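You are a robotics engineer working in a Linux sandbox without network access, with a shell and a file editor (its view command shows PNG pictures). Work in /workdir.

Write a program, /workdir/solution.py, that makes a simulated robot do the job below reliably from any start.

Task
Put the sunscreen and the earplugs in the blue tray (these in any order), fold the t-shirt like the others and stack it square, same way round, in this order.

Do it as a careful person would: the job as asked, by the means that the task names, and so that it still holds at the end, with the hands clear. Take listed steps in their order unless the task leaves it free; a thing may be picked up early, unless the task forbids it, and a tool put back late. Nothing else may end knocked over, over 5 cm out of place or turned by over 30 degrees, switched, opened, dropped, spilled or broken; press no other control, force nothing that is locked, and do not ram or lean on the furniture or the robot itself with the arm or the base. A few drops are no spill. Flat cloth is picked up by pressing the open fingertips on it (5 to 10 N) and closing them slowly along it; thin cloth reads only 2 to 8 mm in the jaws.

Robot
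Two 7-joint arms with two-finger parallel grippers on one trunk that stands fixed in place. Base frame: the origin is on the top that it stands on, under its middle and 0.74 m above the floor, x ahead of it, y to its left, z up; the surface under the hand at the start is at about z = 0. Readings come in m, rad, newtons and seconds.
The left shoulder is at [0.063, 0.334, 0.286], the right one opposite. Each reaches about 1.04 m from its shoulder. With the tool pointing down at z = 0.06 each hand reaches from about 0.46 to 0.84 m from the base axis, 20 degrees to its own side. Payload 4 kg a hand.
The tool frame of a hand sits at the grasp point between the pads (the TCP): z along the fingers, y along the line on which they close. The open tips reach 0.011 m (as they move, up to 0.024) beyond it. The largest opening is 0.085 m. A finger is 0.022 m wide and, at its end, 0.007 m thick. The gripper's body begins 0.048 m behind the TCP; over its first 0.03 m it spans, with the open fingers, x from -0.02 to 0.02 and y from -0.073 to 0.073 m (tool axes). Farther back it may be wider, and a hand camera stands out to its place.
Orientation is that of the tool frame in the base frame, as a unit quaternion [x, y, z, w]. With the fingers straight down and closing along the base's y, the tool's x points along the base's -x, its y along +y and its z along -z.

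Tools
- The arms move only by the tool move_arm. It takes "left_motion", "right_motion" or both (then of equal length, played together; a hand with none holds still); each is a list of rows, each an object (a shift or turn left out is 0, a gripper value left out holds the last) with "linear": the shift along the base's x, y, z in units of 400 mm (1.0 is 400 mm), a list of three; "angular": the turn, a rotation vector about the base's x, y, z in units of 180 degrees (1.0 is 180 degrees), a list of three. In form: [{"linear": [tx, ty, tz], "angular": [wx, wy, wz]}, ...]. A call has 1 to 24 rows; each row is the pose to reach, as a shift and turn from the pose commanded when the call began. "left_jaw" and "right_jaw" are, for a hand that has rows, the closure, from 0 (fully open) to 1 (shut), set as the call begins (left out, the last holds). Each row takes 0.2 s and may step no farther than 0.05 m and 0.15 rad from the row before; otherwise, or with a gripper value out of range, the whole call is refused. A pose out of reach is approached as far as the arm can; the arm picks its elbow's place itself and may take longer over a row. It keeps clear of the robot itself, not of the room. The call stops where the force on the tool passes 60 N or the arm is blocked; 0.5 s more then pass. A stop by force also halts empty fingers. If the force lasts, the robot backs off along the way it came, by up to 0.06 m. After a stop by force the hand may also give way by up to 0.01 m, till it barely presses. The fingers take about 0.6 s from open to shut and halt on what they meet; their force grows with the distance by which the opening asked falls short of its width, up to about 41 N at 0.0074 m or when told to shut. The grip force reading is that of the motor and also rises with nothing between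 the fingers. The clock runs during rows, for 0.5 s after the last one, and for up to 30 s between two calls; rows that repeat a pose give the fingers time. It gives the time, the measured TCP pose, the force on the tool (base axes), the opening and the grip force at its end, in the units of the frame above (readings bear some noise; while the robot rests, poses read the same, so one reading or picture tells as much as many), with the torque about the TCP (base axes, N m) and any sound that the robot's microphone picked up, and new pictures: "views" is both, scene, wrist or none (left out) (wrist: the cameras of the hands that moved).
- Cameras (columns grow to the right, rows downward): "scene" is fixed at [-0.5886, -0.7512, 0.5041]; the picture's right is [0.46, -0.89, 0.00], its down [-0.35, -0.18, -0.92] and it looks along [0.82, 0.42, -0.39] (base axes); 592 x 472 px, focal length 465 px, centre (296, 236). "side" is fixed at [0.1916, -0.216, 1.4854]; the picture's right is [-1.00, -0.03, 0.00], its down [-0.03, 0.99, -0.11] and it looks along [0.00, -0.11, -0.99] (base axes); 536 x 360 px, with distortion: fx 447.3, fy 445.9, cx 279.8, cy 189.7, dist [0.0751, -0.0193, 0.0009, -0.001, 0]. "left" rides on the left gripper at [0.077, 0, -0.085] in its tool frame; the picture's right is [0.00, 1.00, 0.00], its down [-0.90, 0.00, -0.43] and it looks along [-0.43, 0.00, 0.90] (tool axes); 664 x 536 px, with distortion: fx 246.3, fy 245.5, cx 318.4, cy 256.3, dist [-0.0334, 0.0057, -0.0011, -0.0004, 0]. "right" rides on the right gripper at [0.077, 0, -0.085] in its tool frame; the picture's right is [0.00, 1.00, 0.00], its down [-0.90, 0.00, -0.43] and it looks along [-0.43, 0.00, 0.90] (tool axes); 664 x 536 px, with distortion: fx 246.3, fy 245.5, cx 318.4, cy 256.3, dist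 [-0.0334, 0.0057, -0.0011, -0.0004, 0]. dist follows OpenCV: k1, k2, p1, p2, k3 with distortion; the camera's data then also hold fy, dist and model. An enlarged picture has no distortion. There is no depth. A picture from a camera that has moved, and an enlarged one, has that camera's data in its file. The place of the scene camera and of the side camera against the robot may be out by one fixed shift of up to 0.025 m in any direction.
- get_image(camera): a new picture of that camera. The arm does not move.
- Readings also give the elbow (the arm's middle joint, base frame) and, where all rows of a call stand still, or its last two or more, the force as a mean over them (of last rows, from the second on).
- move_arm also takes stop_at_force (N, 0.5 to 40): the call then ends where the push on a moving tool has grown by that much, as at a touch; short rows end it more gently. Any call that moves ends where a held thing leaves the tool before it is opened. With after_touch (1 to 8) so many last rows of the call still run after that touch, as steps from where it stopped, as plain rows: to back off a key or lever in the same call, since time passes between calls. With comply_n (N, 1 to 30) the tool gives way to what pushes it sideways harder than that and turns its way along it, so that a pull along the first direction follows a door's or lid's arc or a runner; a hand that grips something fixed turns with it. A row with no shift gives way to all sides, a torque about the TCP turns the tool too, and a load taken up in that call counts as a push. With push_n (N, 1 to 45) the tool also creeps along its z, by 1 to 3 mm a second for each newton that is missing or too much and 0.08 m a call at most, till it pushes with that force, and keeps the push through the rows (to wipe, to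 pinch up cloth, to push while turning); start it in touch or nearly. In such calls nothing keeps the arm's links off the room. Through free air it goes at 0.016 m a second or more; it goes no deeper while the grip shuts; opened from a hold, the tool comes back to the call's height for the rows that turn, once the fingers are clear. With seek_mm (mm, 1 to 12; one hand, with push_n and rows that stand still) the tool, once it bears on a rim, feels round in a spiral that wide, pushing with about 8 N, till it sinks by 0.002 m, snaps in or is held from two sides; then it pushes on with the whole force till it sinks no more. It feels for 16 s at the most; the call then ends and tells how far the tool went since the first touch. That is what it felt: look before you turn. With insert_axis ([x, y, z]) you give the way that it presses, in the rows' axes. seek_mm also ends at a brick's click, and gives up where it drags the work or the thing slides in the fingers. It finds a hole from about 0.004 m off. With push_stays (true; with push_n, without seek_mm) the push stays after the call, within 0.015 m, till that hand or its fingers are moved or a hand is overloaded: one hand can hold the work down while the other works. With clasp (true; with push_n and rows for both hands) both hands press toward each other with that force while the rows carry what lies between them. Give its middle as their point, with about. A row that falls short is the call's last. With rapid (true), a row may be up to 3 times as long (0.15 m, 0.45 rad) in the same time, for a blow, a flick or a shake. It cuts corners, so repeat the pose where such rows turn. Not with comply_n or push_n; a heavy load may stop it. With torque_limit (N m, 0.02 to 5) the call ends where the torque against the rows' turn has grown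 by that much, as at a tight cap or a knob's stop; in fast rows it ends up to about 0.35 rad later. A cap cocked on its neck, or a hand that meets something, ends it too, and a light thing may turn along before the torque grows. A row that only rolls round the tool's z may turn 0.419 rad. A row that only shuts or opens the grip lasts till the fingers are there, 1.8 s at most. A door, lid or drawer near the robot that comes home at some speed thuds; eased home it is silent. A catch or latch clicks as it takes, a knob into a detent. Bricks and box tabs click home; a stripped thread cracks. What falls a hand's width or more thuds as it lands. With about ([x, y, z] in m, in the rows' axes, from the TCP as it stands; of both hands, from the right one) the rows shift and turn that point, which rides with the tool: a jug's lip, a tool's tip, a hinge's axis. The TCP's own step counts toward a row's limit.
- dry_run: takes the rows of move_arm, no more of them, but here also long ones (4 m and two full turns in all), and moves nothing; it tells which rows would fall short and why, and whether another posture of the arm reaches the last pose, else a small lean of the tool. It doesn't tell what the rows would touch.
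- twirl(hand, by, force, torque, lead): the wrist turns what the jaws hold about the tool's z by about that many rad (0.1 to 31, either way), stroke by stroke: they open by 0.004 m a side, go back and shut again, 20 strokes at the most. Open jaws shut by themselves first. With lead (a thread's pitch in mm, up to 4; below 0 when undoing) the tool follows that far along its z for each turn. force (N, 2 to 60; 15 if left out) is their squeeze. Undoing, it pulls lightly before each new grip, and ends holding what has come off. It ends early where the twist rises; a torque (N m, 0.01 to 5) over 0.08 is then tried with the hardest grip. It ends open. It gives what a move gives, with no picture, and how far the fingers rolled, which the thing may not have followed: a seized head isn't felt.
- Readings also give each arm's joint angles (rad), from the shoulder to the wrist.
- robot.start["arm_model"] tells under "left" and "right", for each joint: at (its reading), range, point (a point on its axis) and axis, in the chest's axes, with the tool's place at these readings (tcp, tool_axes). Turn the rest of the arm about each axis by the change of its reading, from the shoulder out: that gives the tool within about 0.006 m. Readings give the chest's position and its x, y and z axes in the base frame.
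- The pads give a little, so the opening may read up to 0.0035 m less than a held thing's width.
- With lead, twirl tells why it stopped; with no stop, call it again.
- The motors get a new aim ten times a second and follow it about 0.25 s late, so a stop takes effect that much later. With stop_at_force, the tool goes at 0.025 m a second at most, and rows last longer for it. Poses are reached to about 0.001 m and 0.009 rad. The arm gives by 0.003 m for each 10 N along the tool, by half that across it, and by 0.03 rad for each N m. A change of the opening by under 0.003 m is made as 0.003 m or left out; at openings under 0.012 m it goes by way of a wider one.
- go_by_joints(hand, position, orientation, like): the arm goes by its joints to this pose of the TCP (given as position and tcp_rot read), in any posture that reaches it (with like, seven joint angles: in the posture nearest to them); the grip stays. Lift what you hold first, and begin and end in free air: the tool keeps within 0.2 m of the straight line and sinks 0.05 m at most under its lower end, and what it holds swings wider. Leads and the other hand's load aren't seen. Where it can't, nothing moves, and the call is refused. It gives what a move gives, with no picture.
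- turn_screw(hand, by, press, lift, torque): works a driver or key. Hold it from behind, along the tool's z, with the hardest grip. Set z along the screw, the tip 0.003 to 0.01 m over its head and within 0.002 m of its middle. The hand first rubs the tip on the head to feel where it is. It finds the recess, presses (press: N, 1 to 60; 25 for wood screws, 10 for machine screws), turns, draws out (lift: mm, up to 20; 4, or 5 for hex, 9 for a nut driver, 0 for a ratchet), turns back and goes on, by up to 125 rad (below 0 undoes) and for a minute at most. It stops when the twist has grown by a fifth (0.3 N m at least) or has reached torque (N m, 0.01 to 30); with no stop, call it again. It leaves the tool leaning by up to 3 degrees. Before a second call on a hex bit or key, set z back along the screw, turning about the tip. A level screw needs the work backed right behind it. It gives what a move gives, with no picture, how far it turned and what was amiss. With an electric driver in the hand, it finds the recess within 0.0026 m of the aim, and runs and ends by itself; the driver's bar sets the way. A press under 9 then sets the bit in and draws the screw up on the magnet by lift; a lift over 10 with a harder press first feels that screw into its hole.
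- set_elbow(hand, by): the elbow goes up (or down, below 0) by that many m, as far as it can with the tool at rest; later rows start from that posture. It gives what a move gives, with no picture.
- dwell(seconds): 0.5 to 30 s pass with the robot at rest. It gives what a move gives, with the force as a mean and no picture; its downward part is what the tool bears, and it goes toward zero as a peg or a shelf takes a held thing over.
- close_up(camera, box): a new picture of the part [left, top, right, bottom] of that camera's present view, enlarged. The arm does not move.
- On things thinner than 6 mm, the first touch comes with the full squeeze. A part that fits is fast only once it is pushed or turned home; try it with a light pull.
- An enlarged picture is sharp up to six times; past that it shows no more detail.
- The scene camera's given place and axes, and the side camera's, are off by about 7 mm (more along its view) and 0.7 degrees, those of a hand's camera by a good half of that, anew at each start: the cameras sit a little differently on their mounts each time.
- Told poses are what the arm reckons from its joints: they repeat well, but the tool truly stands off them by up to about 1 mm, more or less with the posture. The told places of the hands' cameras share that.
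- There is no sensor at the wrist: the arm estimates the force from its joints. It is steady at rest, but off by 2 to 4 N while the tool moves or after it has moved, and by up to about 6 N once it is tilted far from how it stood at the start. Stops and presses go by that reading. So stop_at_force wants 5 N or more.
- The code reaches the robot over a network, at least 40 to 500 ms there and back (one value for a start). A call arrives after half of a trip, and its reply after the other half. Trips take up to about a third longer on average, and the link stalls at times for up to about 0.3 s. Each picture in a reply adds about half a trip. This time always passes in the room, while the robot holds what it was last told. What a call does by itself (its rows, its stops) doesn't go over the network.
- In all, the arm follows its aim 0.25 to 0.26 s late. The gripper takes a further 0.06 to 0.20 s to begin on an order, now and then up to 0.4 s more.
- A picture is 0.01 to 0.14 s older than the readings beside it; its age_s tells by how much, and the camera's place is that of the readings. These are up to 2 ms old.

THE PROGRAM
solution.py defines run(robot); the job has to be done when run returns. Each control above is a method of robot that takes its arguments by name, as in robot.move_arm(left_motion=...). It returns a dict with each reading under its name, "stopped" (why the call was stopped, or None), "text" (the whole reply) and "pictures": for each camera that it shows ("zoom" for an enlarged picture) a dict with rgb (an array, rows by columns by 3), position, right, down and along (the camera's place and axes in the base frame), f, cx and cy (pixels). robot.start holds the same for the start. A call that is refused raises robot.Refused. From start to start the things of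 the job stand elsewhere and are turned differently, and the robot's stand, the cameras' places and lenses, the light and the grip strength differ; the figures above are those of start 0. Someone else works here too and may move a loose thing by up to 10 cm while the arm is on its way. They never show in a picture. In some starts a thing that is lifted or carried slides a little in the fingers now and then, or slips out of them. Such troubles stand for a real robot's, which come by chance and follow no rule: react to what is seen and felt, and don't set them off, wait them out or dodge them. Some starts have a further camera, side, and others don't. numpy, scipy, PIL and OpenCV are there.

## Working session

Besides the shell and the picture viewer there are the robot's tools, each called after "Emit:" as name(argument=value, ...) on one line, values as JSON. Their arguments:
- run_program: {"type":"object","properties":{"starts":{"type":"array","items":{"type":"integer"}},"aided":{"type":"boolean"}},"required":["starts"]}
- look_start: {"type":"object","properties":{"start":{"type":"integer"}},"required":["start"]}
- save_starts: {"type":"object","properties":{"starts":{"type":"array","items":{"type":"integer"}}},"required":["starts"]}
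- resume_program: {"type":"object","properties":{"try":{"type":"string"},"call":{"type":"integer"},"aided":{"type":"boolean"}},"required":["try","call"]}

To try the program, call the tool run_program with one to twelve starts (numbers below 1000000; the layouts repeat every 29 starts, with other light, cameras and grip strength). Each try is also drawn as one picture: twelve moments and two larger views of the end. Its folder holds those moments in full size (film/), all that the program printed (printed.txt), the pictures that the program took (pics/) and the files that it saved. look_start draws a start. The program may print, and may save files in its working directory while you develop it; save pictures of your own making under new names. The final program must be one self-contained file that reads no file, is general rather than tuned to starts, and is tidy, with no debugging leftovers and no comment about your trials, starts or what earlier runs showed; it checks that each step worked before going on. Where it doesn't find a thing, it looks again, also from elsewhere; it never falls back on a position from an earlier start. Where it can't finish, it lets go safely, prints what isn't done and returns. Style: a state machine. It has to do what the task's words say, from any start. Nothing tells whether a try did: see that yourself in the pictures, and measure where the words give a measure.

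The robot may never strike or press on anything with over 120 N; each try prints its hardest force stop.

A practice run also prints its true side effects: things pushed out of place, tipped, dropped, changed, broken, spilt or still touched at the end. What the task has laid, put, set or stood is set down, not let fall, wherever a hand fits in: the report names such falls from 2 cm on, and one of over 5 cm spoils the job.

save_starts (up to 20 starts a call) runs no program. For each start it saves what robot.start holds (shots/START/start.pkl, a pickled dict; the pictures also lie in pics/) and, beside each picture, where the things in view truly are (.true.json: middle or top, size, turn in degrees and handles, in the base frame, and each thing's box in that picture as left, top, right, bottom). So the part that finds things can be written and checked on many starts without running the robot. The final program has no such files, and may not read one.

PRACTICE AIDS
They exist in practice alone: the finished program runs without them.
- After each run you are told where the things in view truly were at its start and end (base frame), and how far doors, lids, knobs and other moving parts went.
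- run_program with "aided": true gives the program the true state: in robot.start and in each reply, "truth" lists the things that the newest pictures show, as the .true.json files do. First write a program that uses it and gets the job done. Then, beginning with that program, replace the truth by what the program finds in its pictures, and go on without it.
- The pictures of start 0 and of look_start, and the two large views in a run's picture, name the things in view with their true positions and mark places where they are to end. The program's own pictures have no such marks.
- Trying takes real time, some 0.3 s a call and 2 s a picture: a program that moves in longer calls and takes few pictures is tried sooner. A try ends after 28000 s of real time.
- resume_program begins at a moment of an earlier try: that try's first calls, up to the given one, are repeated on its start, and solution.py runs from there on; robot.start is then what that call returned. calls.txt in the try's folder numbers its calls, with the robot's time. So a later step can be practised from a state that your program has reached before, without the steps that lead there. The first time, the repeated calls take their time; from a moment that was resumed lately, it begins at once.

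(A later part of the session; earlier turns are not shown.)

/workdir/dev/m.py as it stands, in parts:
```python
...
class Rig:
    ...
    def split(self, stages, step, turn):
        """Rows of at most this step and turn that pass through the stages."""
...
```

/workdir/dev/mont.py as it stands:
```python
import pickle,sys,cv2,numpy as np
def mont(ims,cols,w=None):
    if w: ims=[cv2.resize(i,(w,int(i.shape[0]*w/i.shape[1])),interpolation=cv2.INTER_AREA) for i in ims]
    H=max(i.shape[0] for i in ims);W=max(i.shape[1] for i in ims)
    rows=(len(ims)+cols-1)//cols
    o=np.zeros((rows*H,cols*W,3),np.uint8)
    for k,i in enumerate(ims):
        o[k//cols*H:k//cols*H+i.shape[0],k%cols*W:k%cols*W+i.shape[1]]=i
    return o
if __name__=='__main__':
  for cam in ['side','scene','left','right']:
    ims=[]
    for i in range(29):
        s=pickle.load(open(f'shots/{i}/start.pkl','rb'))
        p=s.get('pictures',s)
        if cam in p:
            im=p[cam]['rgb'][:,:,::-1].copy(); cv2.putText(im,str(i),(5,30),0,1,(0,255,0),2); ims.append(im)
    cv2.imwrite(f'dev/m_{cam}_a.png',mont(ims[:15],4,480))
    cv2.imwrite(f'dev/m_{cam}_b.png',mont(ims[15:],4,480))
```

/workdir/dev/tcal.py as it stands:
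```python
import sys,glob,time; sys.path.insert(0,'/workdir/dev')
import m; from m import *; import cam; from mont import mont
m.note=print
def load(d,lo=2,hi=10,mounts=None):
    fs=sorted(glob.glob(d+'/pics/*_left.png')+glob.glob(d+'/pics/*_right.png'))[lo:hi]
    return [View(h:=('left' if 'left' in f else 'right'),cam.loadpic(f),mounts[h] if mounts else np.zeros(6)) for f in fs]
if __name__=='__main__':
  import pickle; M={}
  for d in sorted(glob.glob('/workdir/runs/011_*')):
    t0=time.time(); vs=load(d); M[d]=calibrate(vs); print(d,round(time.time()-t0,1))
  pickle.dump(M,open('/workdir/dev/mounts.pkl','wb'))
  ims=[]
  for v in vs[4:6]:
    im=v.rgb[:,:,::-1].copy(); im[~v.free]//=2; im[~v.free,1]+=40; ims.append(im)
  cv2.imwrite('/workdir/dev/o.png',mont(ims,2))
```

View /workdir/dev/o.png

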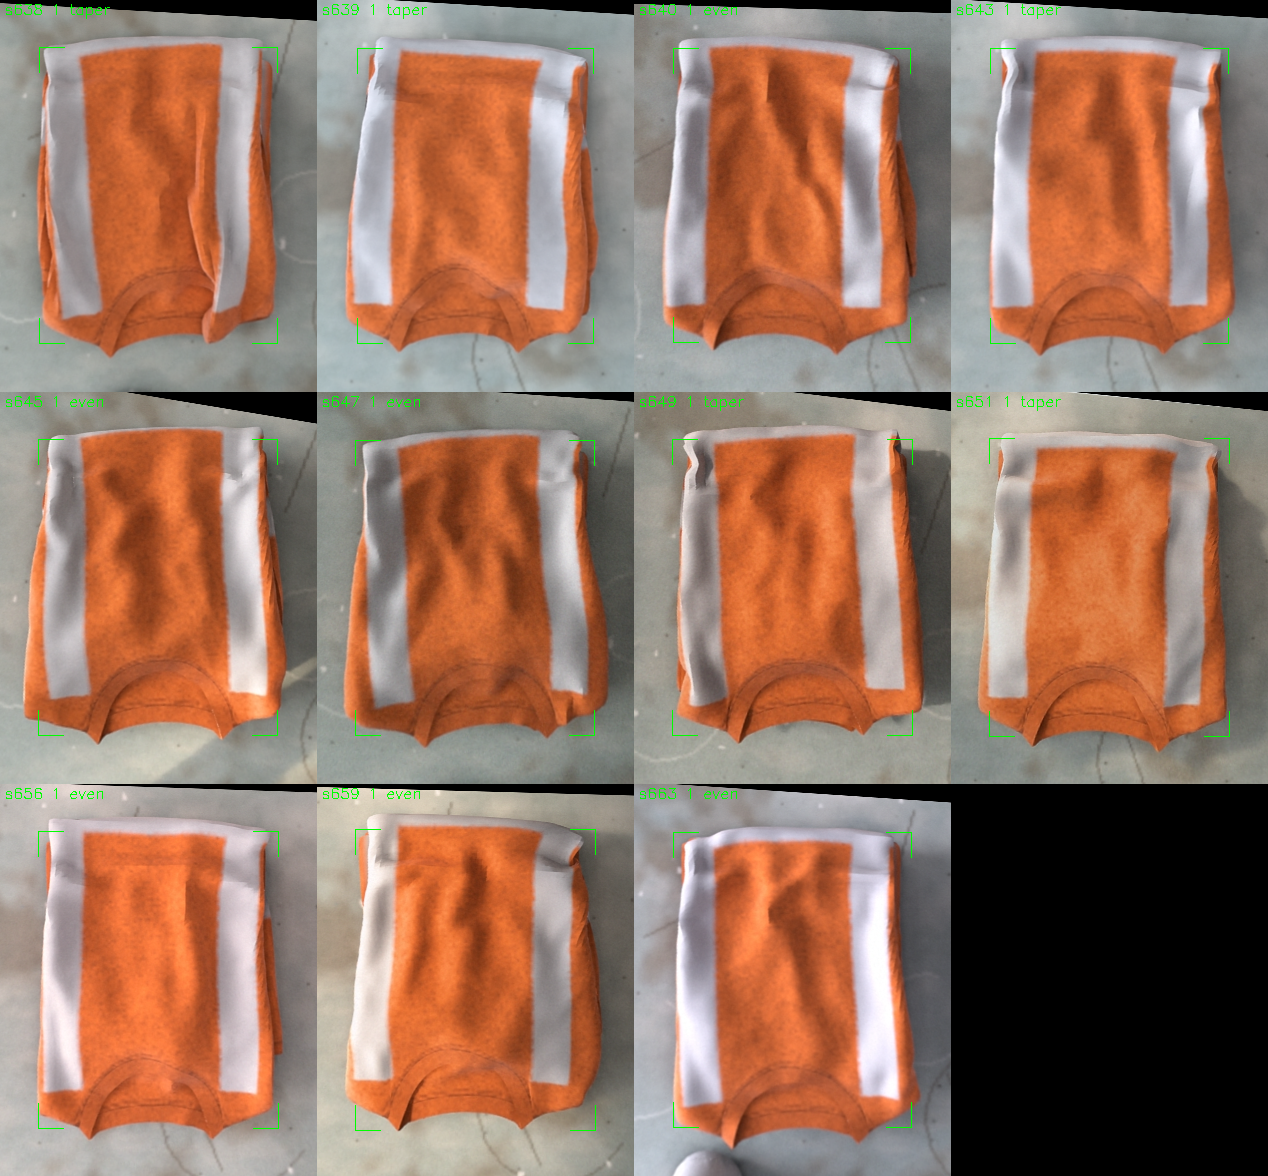

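```bash
cd /workdir/dev && cat > trel.py <<'E'
import pickle,glob,re,sys,numpy as np
for run in sys.argv[1:]:
  rows=[]
  for f in sorted(glob.glob(f'/workdir/runs/{run}_*/stack1.pkl')):
    D=pickle.load(open(f,'rb')); d=f.rsplit('/',1)[0]; L=open(d+'/log.txt').read(); part=L[L.index('STATE stack'):L.index('STATE check_stack')]
    P=[(np.array(eval(a)),float(b),np.array(eval(c)),float(e)) for a,b,c,e in re.findall(r'\| l (\[[^\]]*\]) F\[[^\]]*\] o([\d.]+) g\d+ \| r (\[[^\]]*\]) F\[[^\]]*\] o([\d.]+)',part)]
    both=[p for p in P if p[1]<15 and p[3]<15]; c,y=D['pile'][:2]; a=np.radians(y); R=np.array([[np.cos(a),-np.sin(a)],[np.sin(a),np.cos(a)]])
    loc=lambda p:np.round(np.r_[(p[:2]-c[:2])@R,p[2]]*1000).astype(int).tolist()
    T=D['truth']; T=T.get('things',T) if isinstance(T,dict) else T; s=[t for t in T if t['name']=='orange t-shirt'][0]
    ty='B' if D['all']['blue tray']['centre'][1]<-0.55 else 'A'
    e=re.findall(r'edges ([-\d.]+) ([-\d.]+) tips (.*)',L)[0]
    rows.append(f"{ty} s{d.split('start')[1]} end {loc(both[-1][0])} {loc(both[-1][2])} start {loc(both[-2][0])} {loc(both[-2][2])} neck {loc(np.array(s['neck']))[:2]} yaw {y:.1f} slope {e[0]} off {e[1]} tips {e[2]}")
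  print(run); print('\n'.join(sorted(rows)))
E
python trel.py 021 022; python sp.py 022 6 0.002
```

```text
021
A s610 end [165, 97, 73] [157, -99, 70] start [-215, 93, 453] [-216, -100, 443] neck [-169, 7] yaw 3.5 slope -0.002 off 0.001 tips [-0.345, -0.0068]
A s611 end [166, 95, 74] [159, -101, 72] start [-212, 93, 454] [-216, -100, 447] neck [-163, 16] yaw 2.5 slope 0.01 off -0.005 tips [-0.3467, -0.0058]
A s612 end [162, 95, 73] [157, -98, 72] start [-215, 91, 452] [-215, -101, 444] neck [-177, -2] yaw 3.5 slope -0.008 off 0.002 tips [-0.3457, -0.0087]
A s613 end [167, 95, 73] [159, -99, 71] start [-213, 93, 452] [-214, -100, 445] neck [-172, 1] yaw 1.0 slope 0.0 off -0.001 tips [-0.3449, -0.0141]
A s622 end [164, 94, 75] [155, -98, 73] start [-214, 92, 454] [-215, -100, 447] neck [-174, -7] yaw 4.5 slope 0.0 off 0.001 tips [-0.3455, -0.006]
A s624 end [164, 94, 76] [157, -99, 72] start [-216, 93, 457] [-217, -99, 449] neck [-175, 3] yaw 3.0 slope -0.004 off 0.001 tips [-0.3456, 0.0001]
B s609 end [163, 96, 73] [164, -96, 78] start [-214, 96, 450] [-213, -97, 456] neck [-167, -17] yaw 0.4 slope 0.001 off -0.001 tips [-0.3431, -0.0141]
B s616 end [163, 97, 70] [163, -95, 75] start [-217, 94, 447] [-213, -96, 451] neck [-165, -14] yaw 10.0 slope -0.012 off 0.002 tips [-0.3452, 0.0019]
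B s625 end [161, 95, 73] [164, -95, 77] start [-215, 94, 450] [-214, -96, 457] neck [-176, -5] yaw 1.6 slope -0.013 off 0.0 tips [-0.341, 0.001]
B s626 end [163, 97, 72] [162, -95, 78] start [-216, 95, 450] [-215, -96, 455] neck [-163, -29] yaw -3.6 slope 0.002 off 0.0 tips [-0.344, -0.0062]
B s634 end [166, 93, 77] [164, -96, 75] start [-213, 93, 459] [-213, -98, 454] neck [-173, -1] yaw 5.4 slope -0.007 off -0.006 tips [-0.3391, -0.0192]
B s635 end [163, 95, 72] [162, -95, 76] start [-215, 94, 451] [-212, -97, 453] neck [-170, -12] yaw -15.1 slope -0.005 off 0.001 tips [-0.345, -0.006]
022
A s639 end [164, 90, 76] [155, -103, 73] start [-217, 88, 456] [-217, -103, 448] neck [-167, 18] yaw 3.5 slope -0.04 off 0.008 tips [-0.3438, 0.0254]
A s640 end [162, 91, 76] [155, -103, 74] start [-216, 88, 456] [-217, -104, 450] neck [-168, 19] yaw 2.0 slope -0.002 off 0.001 tips [-0.345, 0.001]
A s643 end [165, 89, 74] [157, -106, 72] start [-216, 88, 454] [-216, -105, 446] neck [-171, 9] yaw 3.0 slope -0.014 off 0.002 tips [-0.3458, 0.006]
A s651 end [166, 90, 74] [155, -102, 72] start [-213, 89, 454] [-215, -104, 446] neck [-172, 16] yaw 5.5 slope -0.016 off 0.003 tips [-0.3456, 0.0066]
A s656 end [163, 90, 74] [156, -102, 73] start [-215, 87, 454] [-216, -105, 446] neck [-174, 8] yaw 2.0 slope -0.0 off 0.0 tips [-0.3459, -0.0001]
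A s659 end [167, 89, 73] [160, -101, 74] start [-213, 88, 452] [-212, -104, 445] neck [-167, 17] yaw 1.0 slope -0.003 off -0.0 tips [-0.345, 0.004]
B s638 end [162, 96, 73] [163, -92, 77] start [-215, 96, 451] [-214, -95, 456] neck [-168, -17] yaw 3.4 slope -0.027 off 0.007 tips [-0.3401, 0.0201]
B s645 end [163, 95, 73] [164, -97, 76] start [-217, 92, 454] [-213, -98, 456] neck [-165, 0] yaw 9.5 slope -0.014 off 0.004 tips [-0.3487, 0.0119]
B s647 end [161, 96, 73] [162, -94, 77] start [-214, 96, 452] [-214, -97, 456] neck [-165, -14] yaw 4.4 slope -0.002 off 0.001 tips [-0.344, -0.0018]
B s649 end [164, 96, 74] [163, -97, 77] start [-215, 96, 452] [-213, -97, 456] neck [-161, -7] yaw 6.5 slope -0.017 off 0.003 tips [-0.3445, 0.0108]
B s663 end [162, 96, 71] [163, -96, 74] start [-214, 97, 448] [-214, -97, 454] neck [-179, -3] yaw 4.1 slope 0.005 off -0.002 tips [-0.341, -0.002]
```

View /workdir/dev/o.png

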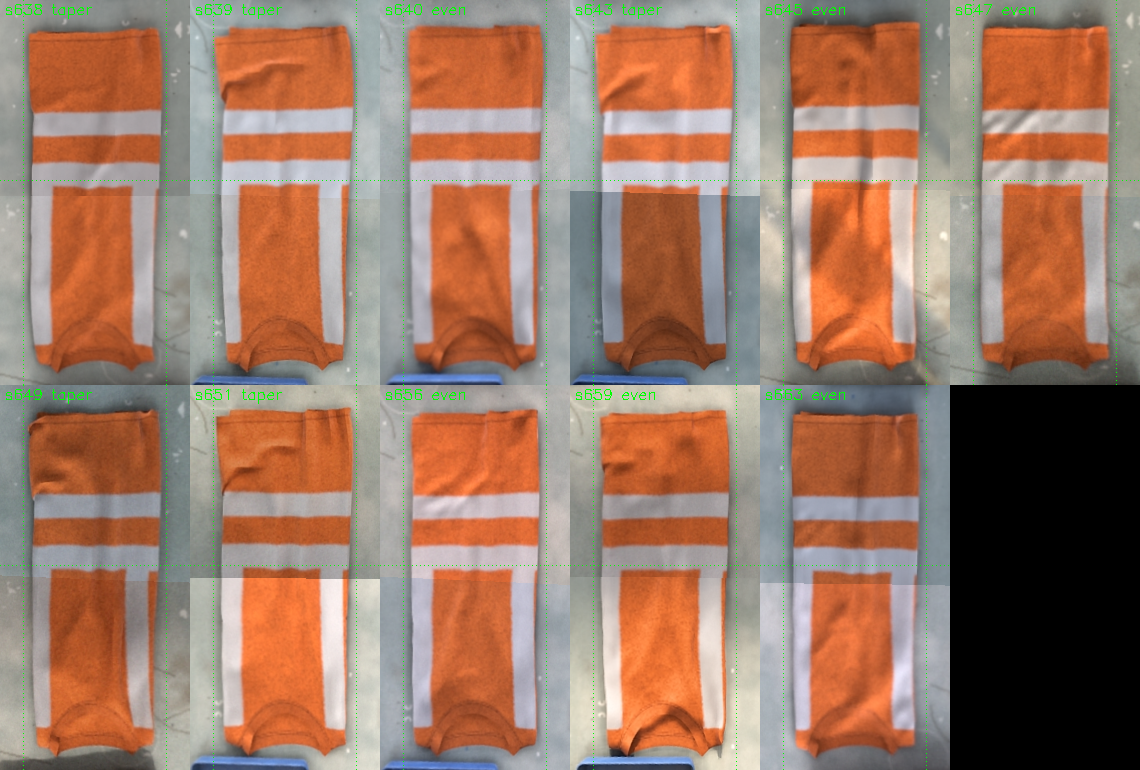

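```bash
cd /workdir/dev && python - <<'E'
import glob,re,numpy as np
for f in sorted(glob.glob('/workdir/runs/021_*/log.txt')):
    L=open(f).read(); part=L[L.index('STATE fold_sides'):L.index('STATE check_strip')]
    P=[(np.array(eval(a)),float(b),np.array(eval(c)),float(e)) for a,b,c,e in re.findall(r'\| l (\[[^\]]*\]) F\[[^\]]*\] o([\d.]+) g\d+ \| r (\[[^\]]*\]) F\[[^\]]*\] o([\d.]+)',part)]
    both=[p for p in P if p[1]<15 and p[3]<15]; w=re.search(r'strip \[[\d.]+ +([\d.]+)',open(f.replace('log','printed')).read()).group(1)
    print(f[-11:-8],'turn',both[-2][0][[0,2]],both[-2][2][[0,2]],'end',both[-1][0][[0,2]],both[-1][2][[0,2]],w)
E
sed -n '/STATE stack/,/STATE check_stack/p' /workdir/runs/021_start609/log.txt | grep "^\[" | cut -c1-175
```

```text
609 turn [0.608 0.298] [0.607 0.297] end [0.323 0.03 ] [0.319 0.029] 0.264
610 turn [0.314 0.298] [0.315 0.301] end [0.604 0.031] [0.605 0.032] 0.27
611 turn [0.314 0.298] [0.316 0.299] end [0.603 0.031] [0.604 0.03 ] 0.274
612 turn [0.314 0.297] [0.316 0.3  ] end [0.602 0.028] [0.604 0.032] 0.272
613 turn [0.316 0.3  ] [0.316 0.3  ] end [0.604 0.031] [0.604 0.032] 0.268
616 turn [0.607 0.299] [0.607 0.297] end [0.321 0.03 ] [0.32 0.03] 0.27
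622 turn [0.315 0.298] [0.315 0.299] end [0.604 0.03 ] [0.603 0.032] 0.272
624 turn [0.314 0.297] [0.316 0.301] end [0.602 0.029] [0.605 0.032] 0.266
625 turn [0.606 0.297] [0.606 0.3  ] end [0.322 0.03 ] [0.318 0.031] 0.268
626 turn [0.607 0.298] [0.608 0.298] end [0.322 0.031] [0.32  0.031] 0.268
634 turn [0.605 0.295] [0.607 0.301] end [0.323 0.03 ] [0.317 0.031] 0.27
635 turn [0.608 0.298] [0.606 0.298] end [0.321 0.029] [0.319 0.03 ] 0.26
[109 t=228.1 w=1005] | l [0.406, -0.01, 0.42] F[0.0, 0.4, 0.2] o85.1 g0 | r [0.423, -0.417, 0.416] F[-0.5, 0.2, 0.9] o85.1 g0 
[110 t=230.0 w=1007] | l [0.406, -0.01, 0.42] F[0.1, 0.5, 0.2] o85.1 g0 | r [0.407, -0.41, 0.42] F[-0.1, -0.1, 0.3] o85.1 g0 
[111 t=230.9 w=1008] | l [0.406, -0.01, 0.421] F[0.0, 1.4, 0.6] o85.1 g0 | r [0.406, -0.411, 0.42] F[-0.6, 0.8, 0.6] o85.1 g0 
[114 t=235.2 w=1016] | l [0.406, -0.009, 0.42] F[0.2, 1.2, 0.0] o85.1 g0 | r [0.25, -0.781, 0.35] F[0.2, 0.1, 1.4] o85.1 g0 
[115 t=238.3 w=1019] | l [0.514, -0.24, 0.2] F[0.2, 0.5, -1.3] o85.1 g0 | r [0.251, -0.78, 0.35] F[0.3, 0.2, 1.4] o85.1 g0 
[116 t=240.3 w=1022] | l [0.515, -0.241, 0.101] F[1.0, 0.7, -0.6] o60.5 g0 | r [0.251, -0.78, 0.35] F[0.4, 0.1, 1.3] o85.1 g0 
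[117 t=241.5 w=1027] | l [0.515, -0.242, 0.032] F[0.3, -0.2, -0.8] o60.5 g0 | r [0.25, -0.78, 0.351] F[0.2, 0.2, 1.3] o85.1 g0 
[118 t=243.0 w=1044] | l [0.517, -0.243, 0.024] F[-1.5, 1.4, 4.7] o60.8 g2 | r [0.251, -0.78, 0.351] F[0.3, 0.3, 1.5] o85.1 g0 
[119 t=244.4 w=1063] | l [0.517, -0.243, 0.023] F[-2.7, 1.9, 7.3] o60.8 g2 | r [0.25, -0.78, 0.351] F[0.4, 0.2, 1.4] o85.1 g0 
[120 t=250.1 w=1129] | l [0.518, -0.245, 0.029] F[-0.2, 0.1, 8.0] o7.7 g9 | r [0.25, -0.78, 0.351] F[0.3, 0.1, 1.3] o85.1 g0 
[121 t=252.2 w=1167] | l [0.517, -0.236, 0.031] F[0.3, -0.2, 3.2] o7.2 g8 | r [0.25, -0.78, 0.351] F[0.2, 0.1, 1.3] o85.1 g0 
[122 t=255.2 w=1220] | l [0.517, -0.236, 0.031] F[0.1, -0.4, 4.4] o7.2 g7 | r [0.273, -0.238, 0.239] F[-0.8, 0.8, 1.7] o85.1 g0 
[123 t=257.6 w=1260] | l [0.517, -0.236, 0.031] F[0.2, -0.3, 4.2] o7.2 g8 | r [0.352, -0.24, 0.099] F[-0.5, 1.8, 0.3] o60.0 g0 
[124 t=259.5 w=1291] | l [0.517, -0.236, 0.031] F[0.1, -0.3, 4.3] o7.2 g7 | r [0.352, -0.24, 0.031] F[-0.6, 1.1, 1.3] o60.0 g0 
[125 t=260.9 w=1315] | l [0.517, -0.236, 0.031] F[0.2, -0.2, 4.3] o7.2 g7 | r [0.353, -0.24, 0.024] F[-0.7, 1.6, 9.8] o60.8 g2 
[126 t=262.4 w=1339] | l [0.517, -0.236, 0.031] F[0.1, -0.3, 4.3] o7.2 g7 | r [0.353, -0.24, 0.024] F[-0.8, 1.5, 9.8] o60.8 g2 
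[127 t=264.9 w=1402] | l [0.517, -0.236, 0.031] F[0.2, -0.1, 4.3] o7.2 g7 | r [0.353, -0.239, 0.03] F[-0.6, 1.2, 9.0] o6.7 g24 
[128 t=269.3 w=1501] | l [0.518, -0.23, 0.448] F[-1.9, 2.2, -0.3] o7.2 g7 | r [0.343, -0.24, 0.459] F[0.4, 0.9, 0.4] o6.4 g24 
[129 t=273.4 w=1581] | l [0.36, 0.08, 0.451] F[-0.1, -0.5, -0.3] o7.2 g7 | r [0.251, -0.064, 0.458] F[1.2, -0.3, 0.2] o6.4 g23 
[130 t=276.8 w=1639] | l [0.151, 0.401, 0.45] F[-0.9, -1.5, -0.3] o7.2 g7 | r [0.153, 0.208, 0.456] F[0.6, 2.8, 0.6] o6.4 g23 
[131 t=281.5 w=1771] | l [0.528, 0.404, 0.073] F[-7.8, -2.0, 13.9] o8.3 g12 | r [0.53, 0.212, 0.078] F[-3.6, 0.8, 7.2] o6.7 g24 
[132 t=284.3 w=1877] | l [0.528, 0.404, 0.075] F[0.1, -0.5, -0.1] o53.1 g0 | r [0.528, 0.214, 0.082] F[0.4, -0.2, 0.8] o53.1 g0 
[133 t=285.8 w=1904] | l [0.529, 0.404, 0.168] F[-0.3, 1.1, -0.4] o53.1 g0 | r [0.531, 0.21, 0.174] F[-0.1, -0.5, 1.0] o53.1 g0 
[134 t=287.6 w=1906] | l [0.479, 0.504, 0.267] F[-0.3, 0.4, -0.1] o53.1 g0 | r [0.452, 0.06, 0.273] F[-0.5, 0.4, 2.3] o53.1 g0 
```

```bash
cd /workdir/dev && cat > tsun.py <<'E'
import glob,cv2,numpy as np,re
from mont import mont
R={}
for d in glob.glob('/workdir/runs/0*_start*')+glob.glob('/workdir/shots/*'):
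    s=re.findall(r'(\d+)$',d)[0]
    if s in R: continue
    fs=sorted(glob.glob(d+'/pics/*_left.png')+glob.glob(d+'/pics/*_right.png'))[:10]
    best=(0,None)
    for f in fs:
        im=cv2.imread(f)[60:380,100:560].astype(int); b,g,r=np.moveaxis(im,-1,0)
        burnt=((r>250)&(g>190)&(b<200)).mean()
        best=max(best,(burnt,f),key=lambda x:x[0])
    R[s]=best
L=sorted(R.values(),key=lambda x:-x[0]); print(len(L),[round(x[0],3) for x in L[:30]])
ims=[]
for v,f in L[:12]:
    im=cv2.resize(cv2.imread(f)[:430],(420,272),interpolation=cv2.INTER_AREA); cv2.putText(im,f[9:].replace('/pics',''),(4,14),0,0.45,(0,255,0),1); ims.append(im)
cv2.imwrite('o.png',mont(ims,3))
E
python tsun.py
```

```text
96 [np.float64(0.012), np.float64(0.01), np.float64(0.008), np.float64(0.007), np.float64(0.006), np.float64(0.006), np.float64(0.005), np.float64(0.004), np.float64(0.004), np.float64(0.003), np.float64(0.002), np.float64(0.002), np.float64(0.002), np.float64(0.002), np.float64(0.002), np.float64(0.002), np.float64(0.001), np.float64(0.001), np.float64(0.001), np.float64(0.001), np.float64(0.001), np.float64(0.001), np.float64(0.001), np.float64(0.001), np.float64(0.001), np.float64(0.001), np.float64(0.001), np.float64(0.001), np.float64(0.001), np.float64(0.001)]
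```

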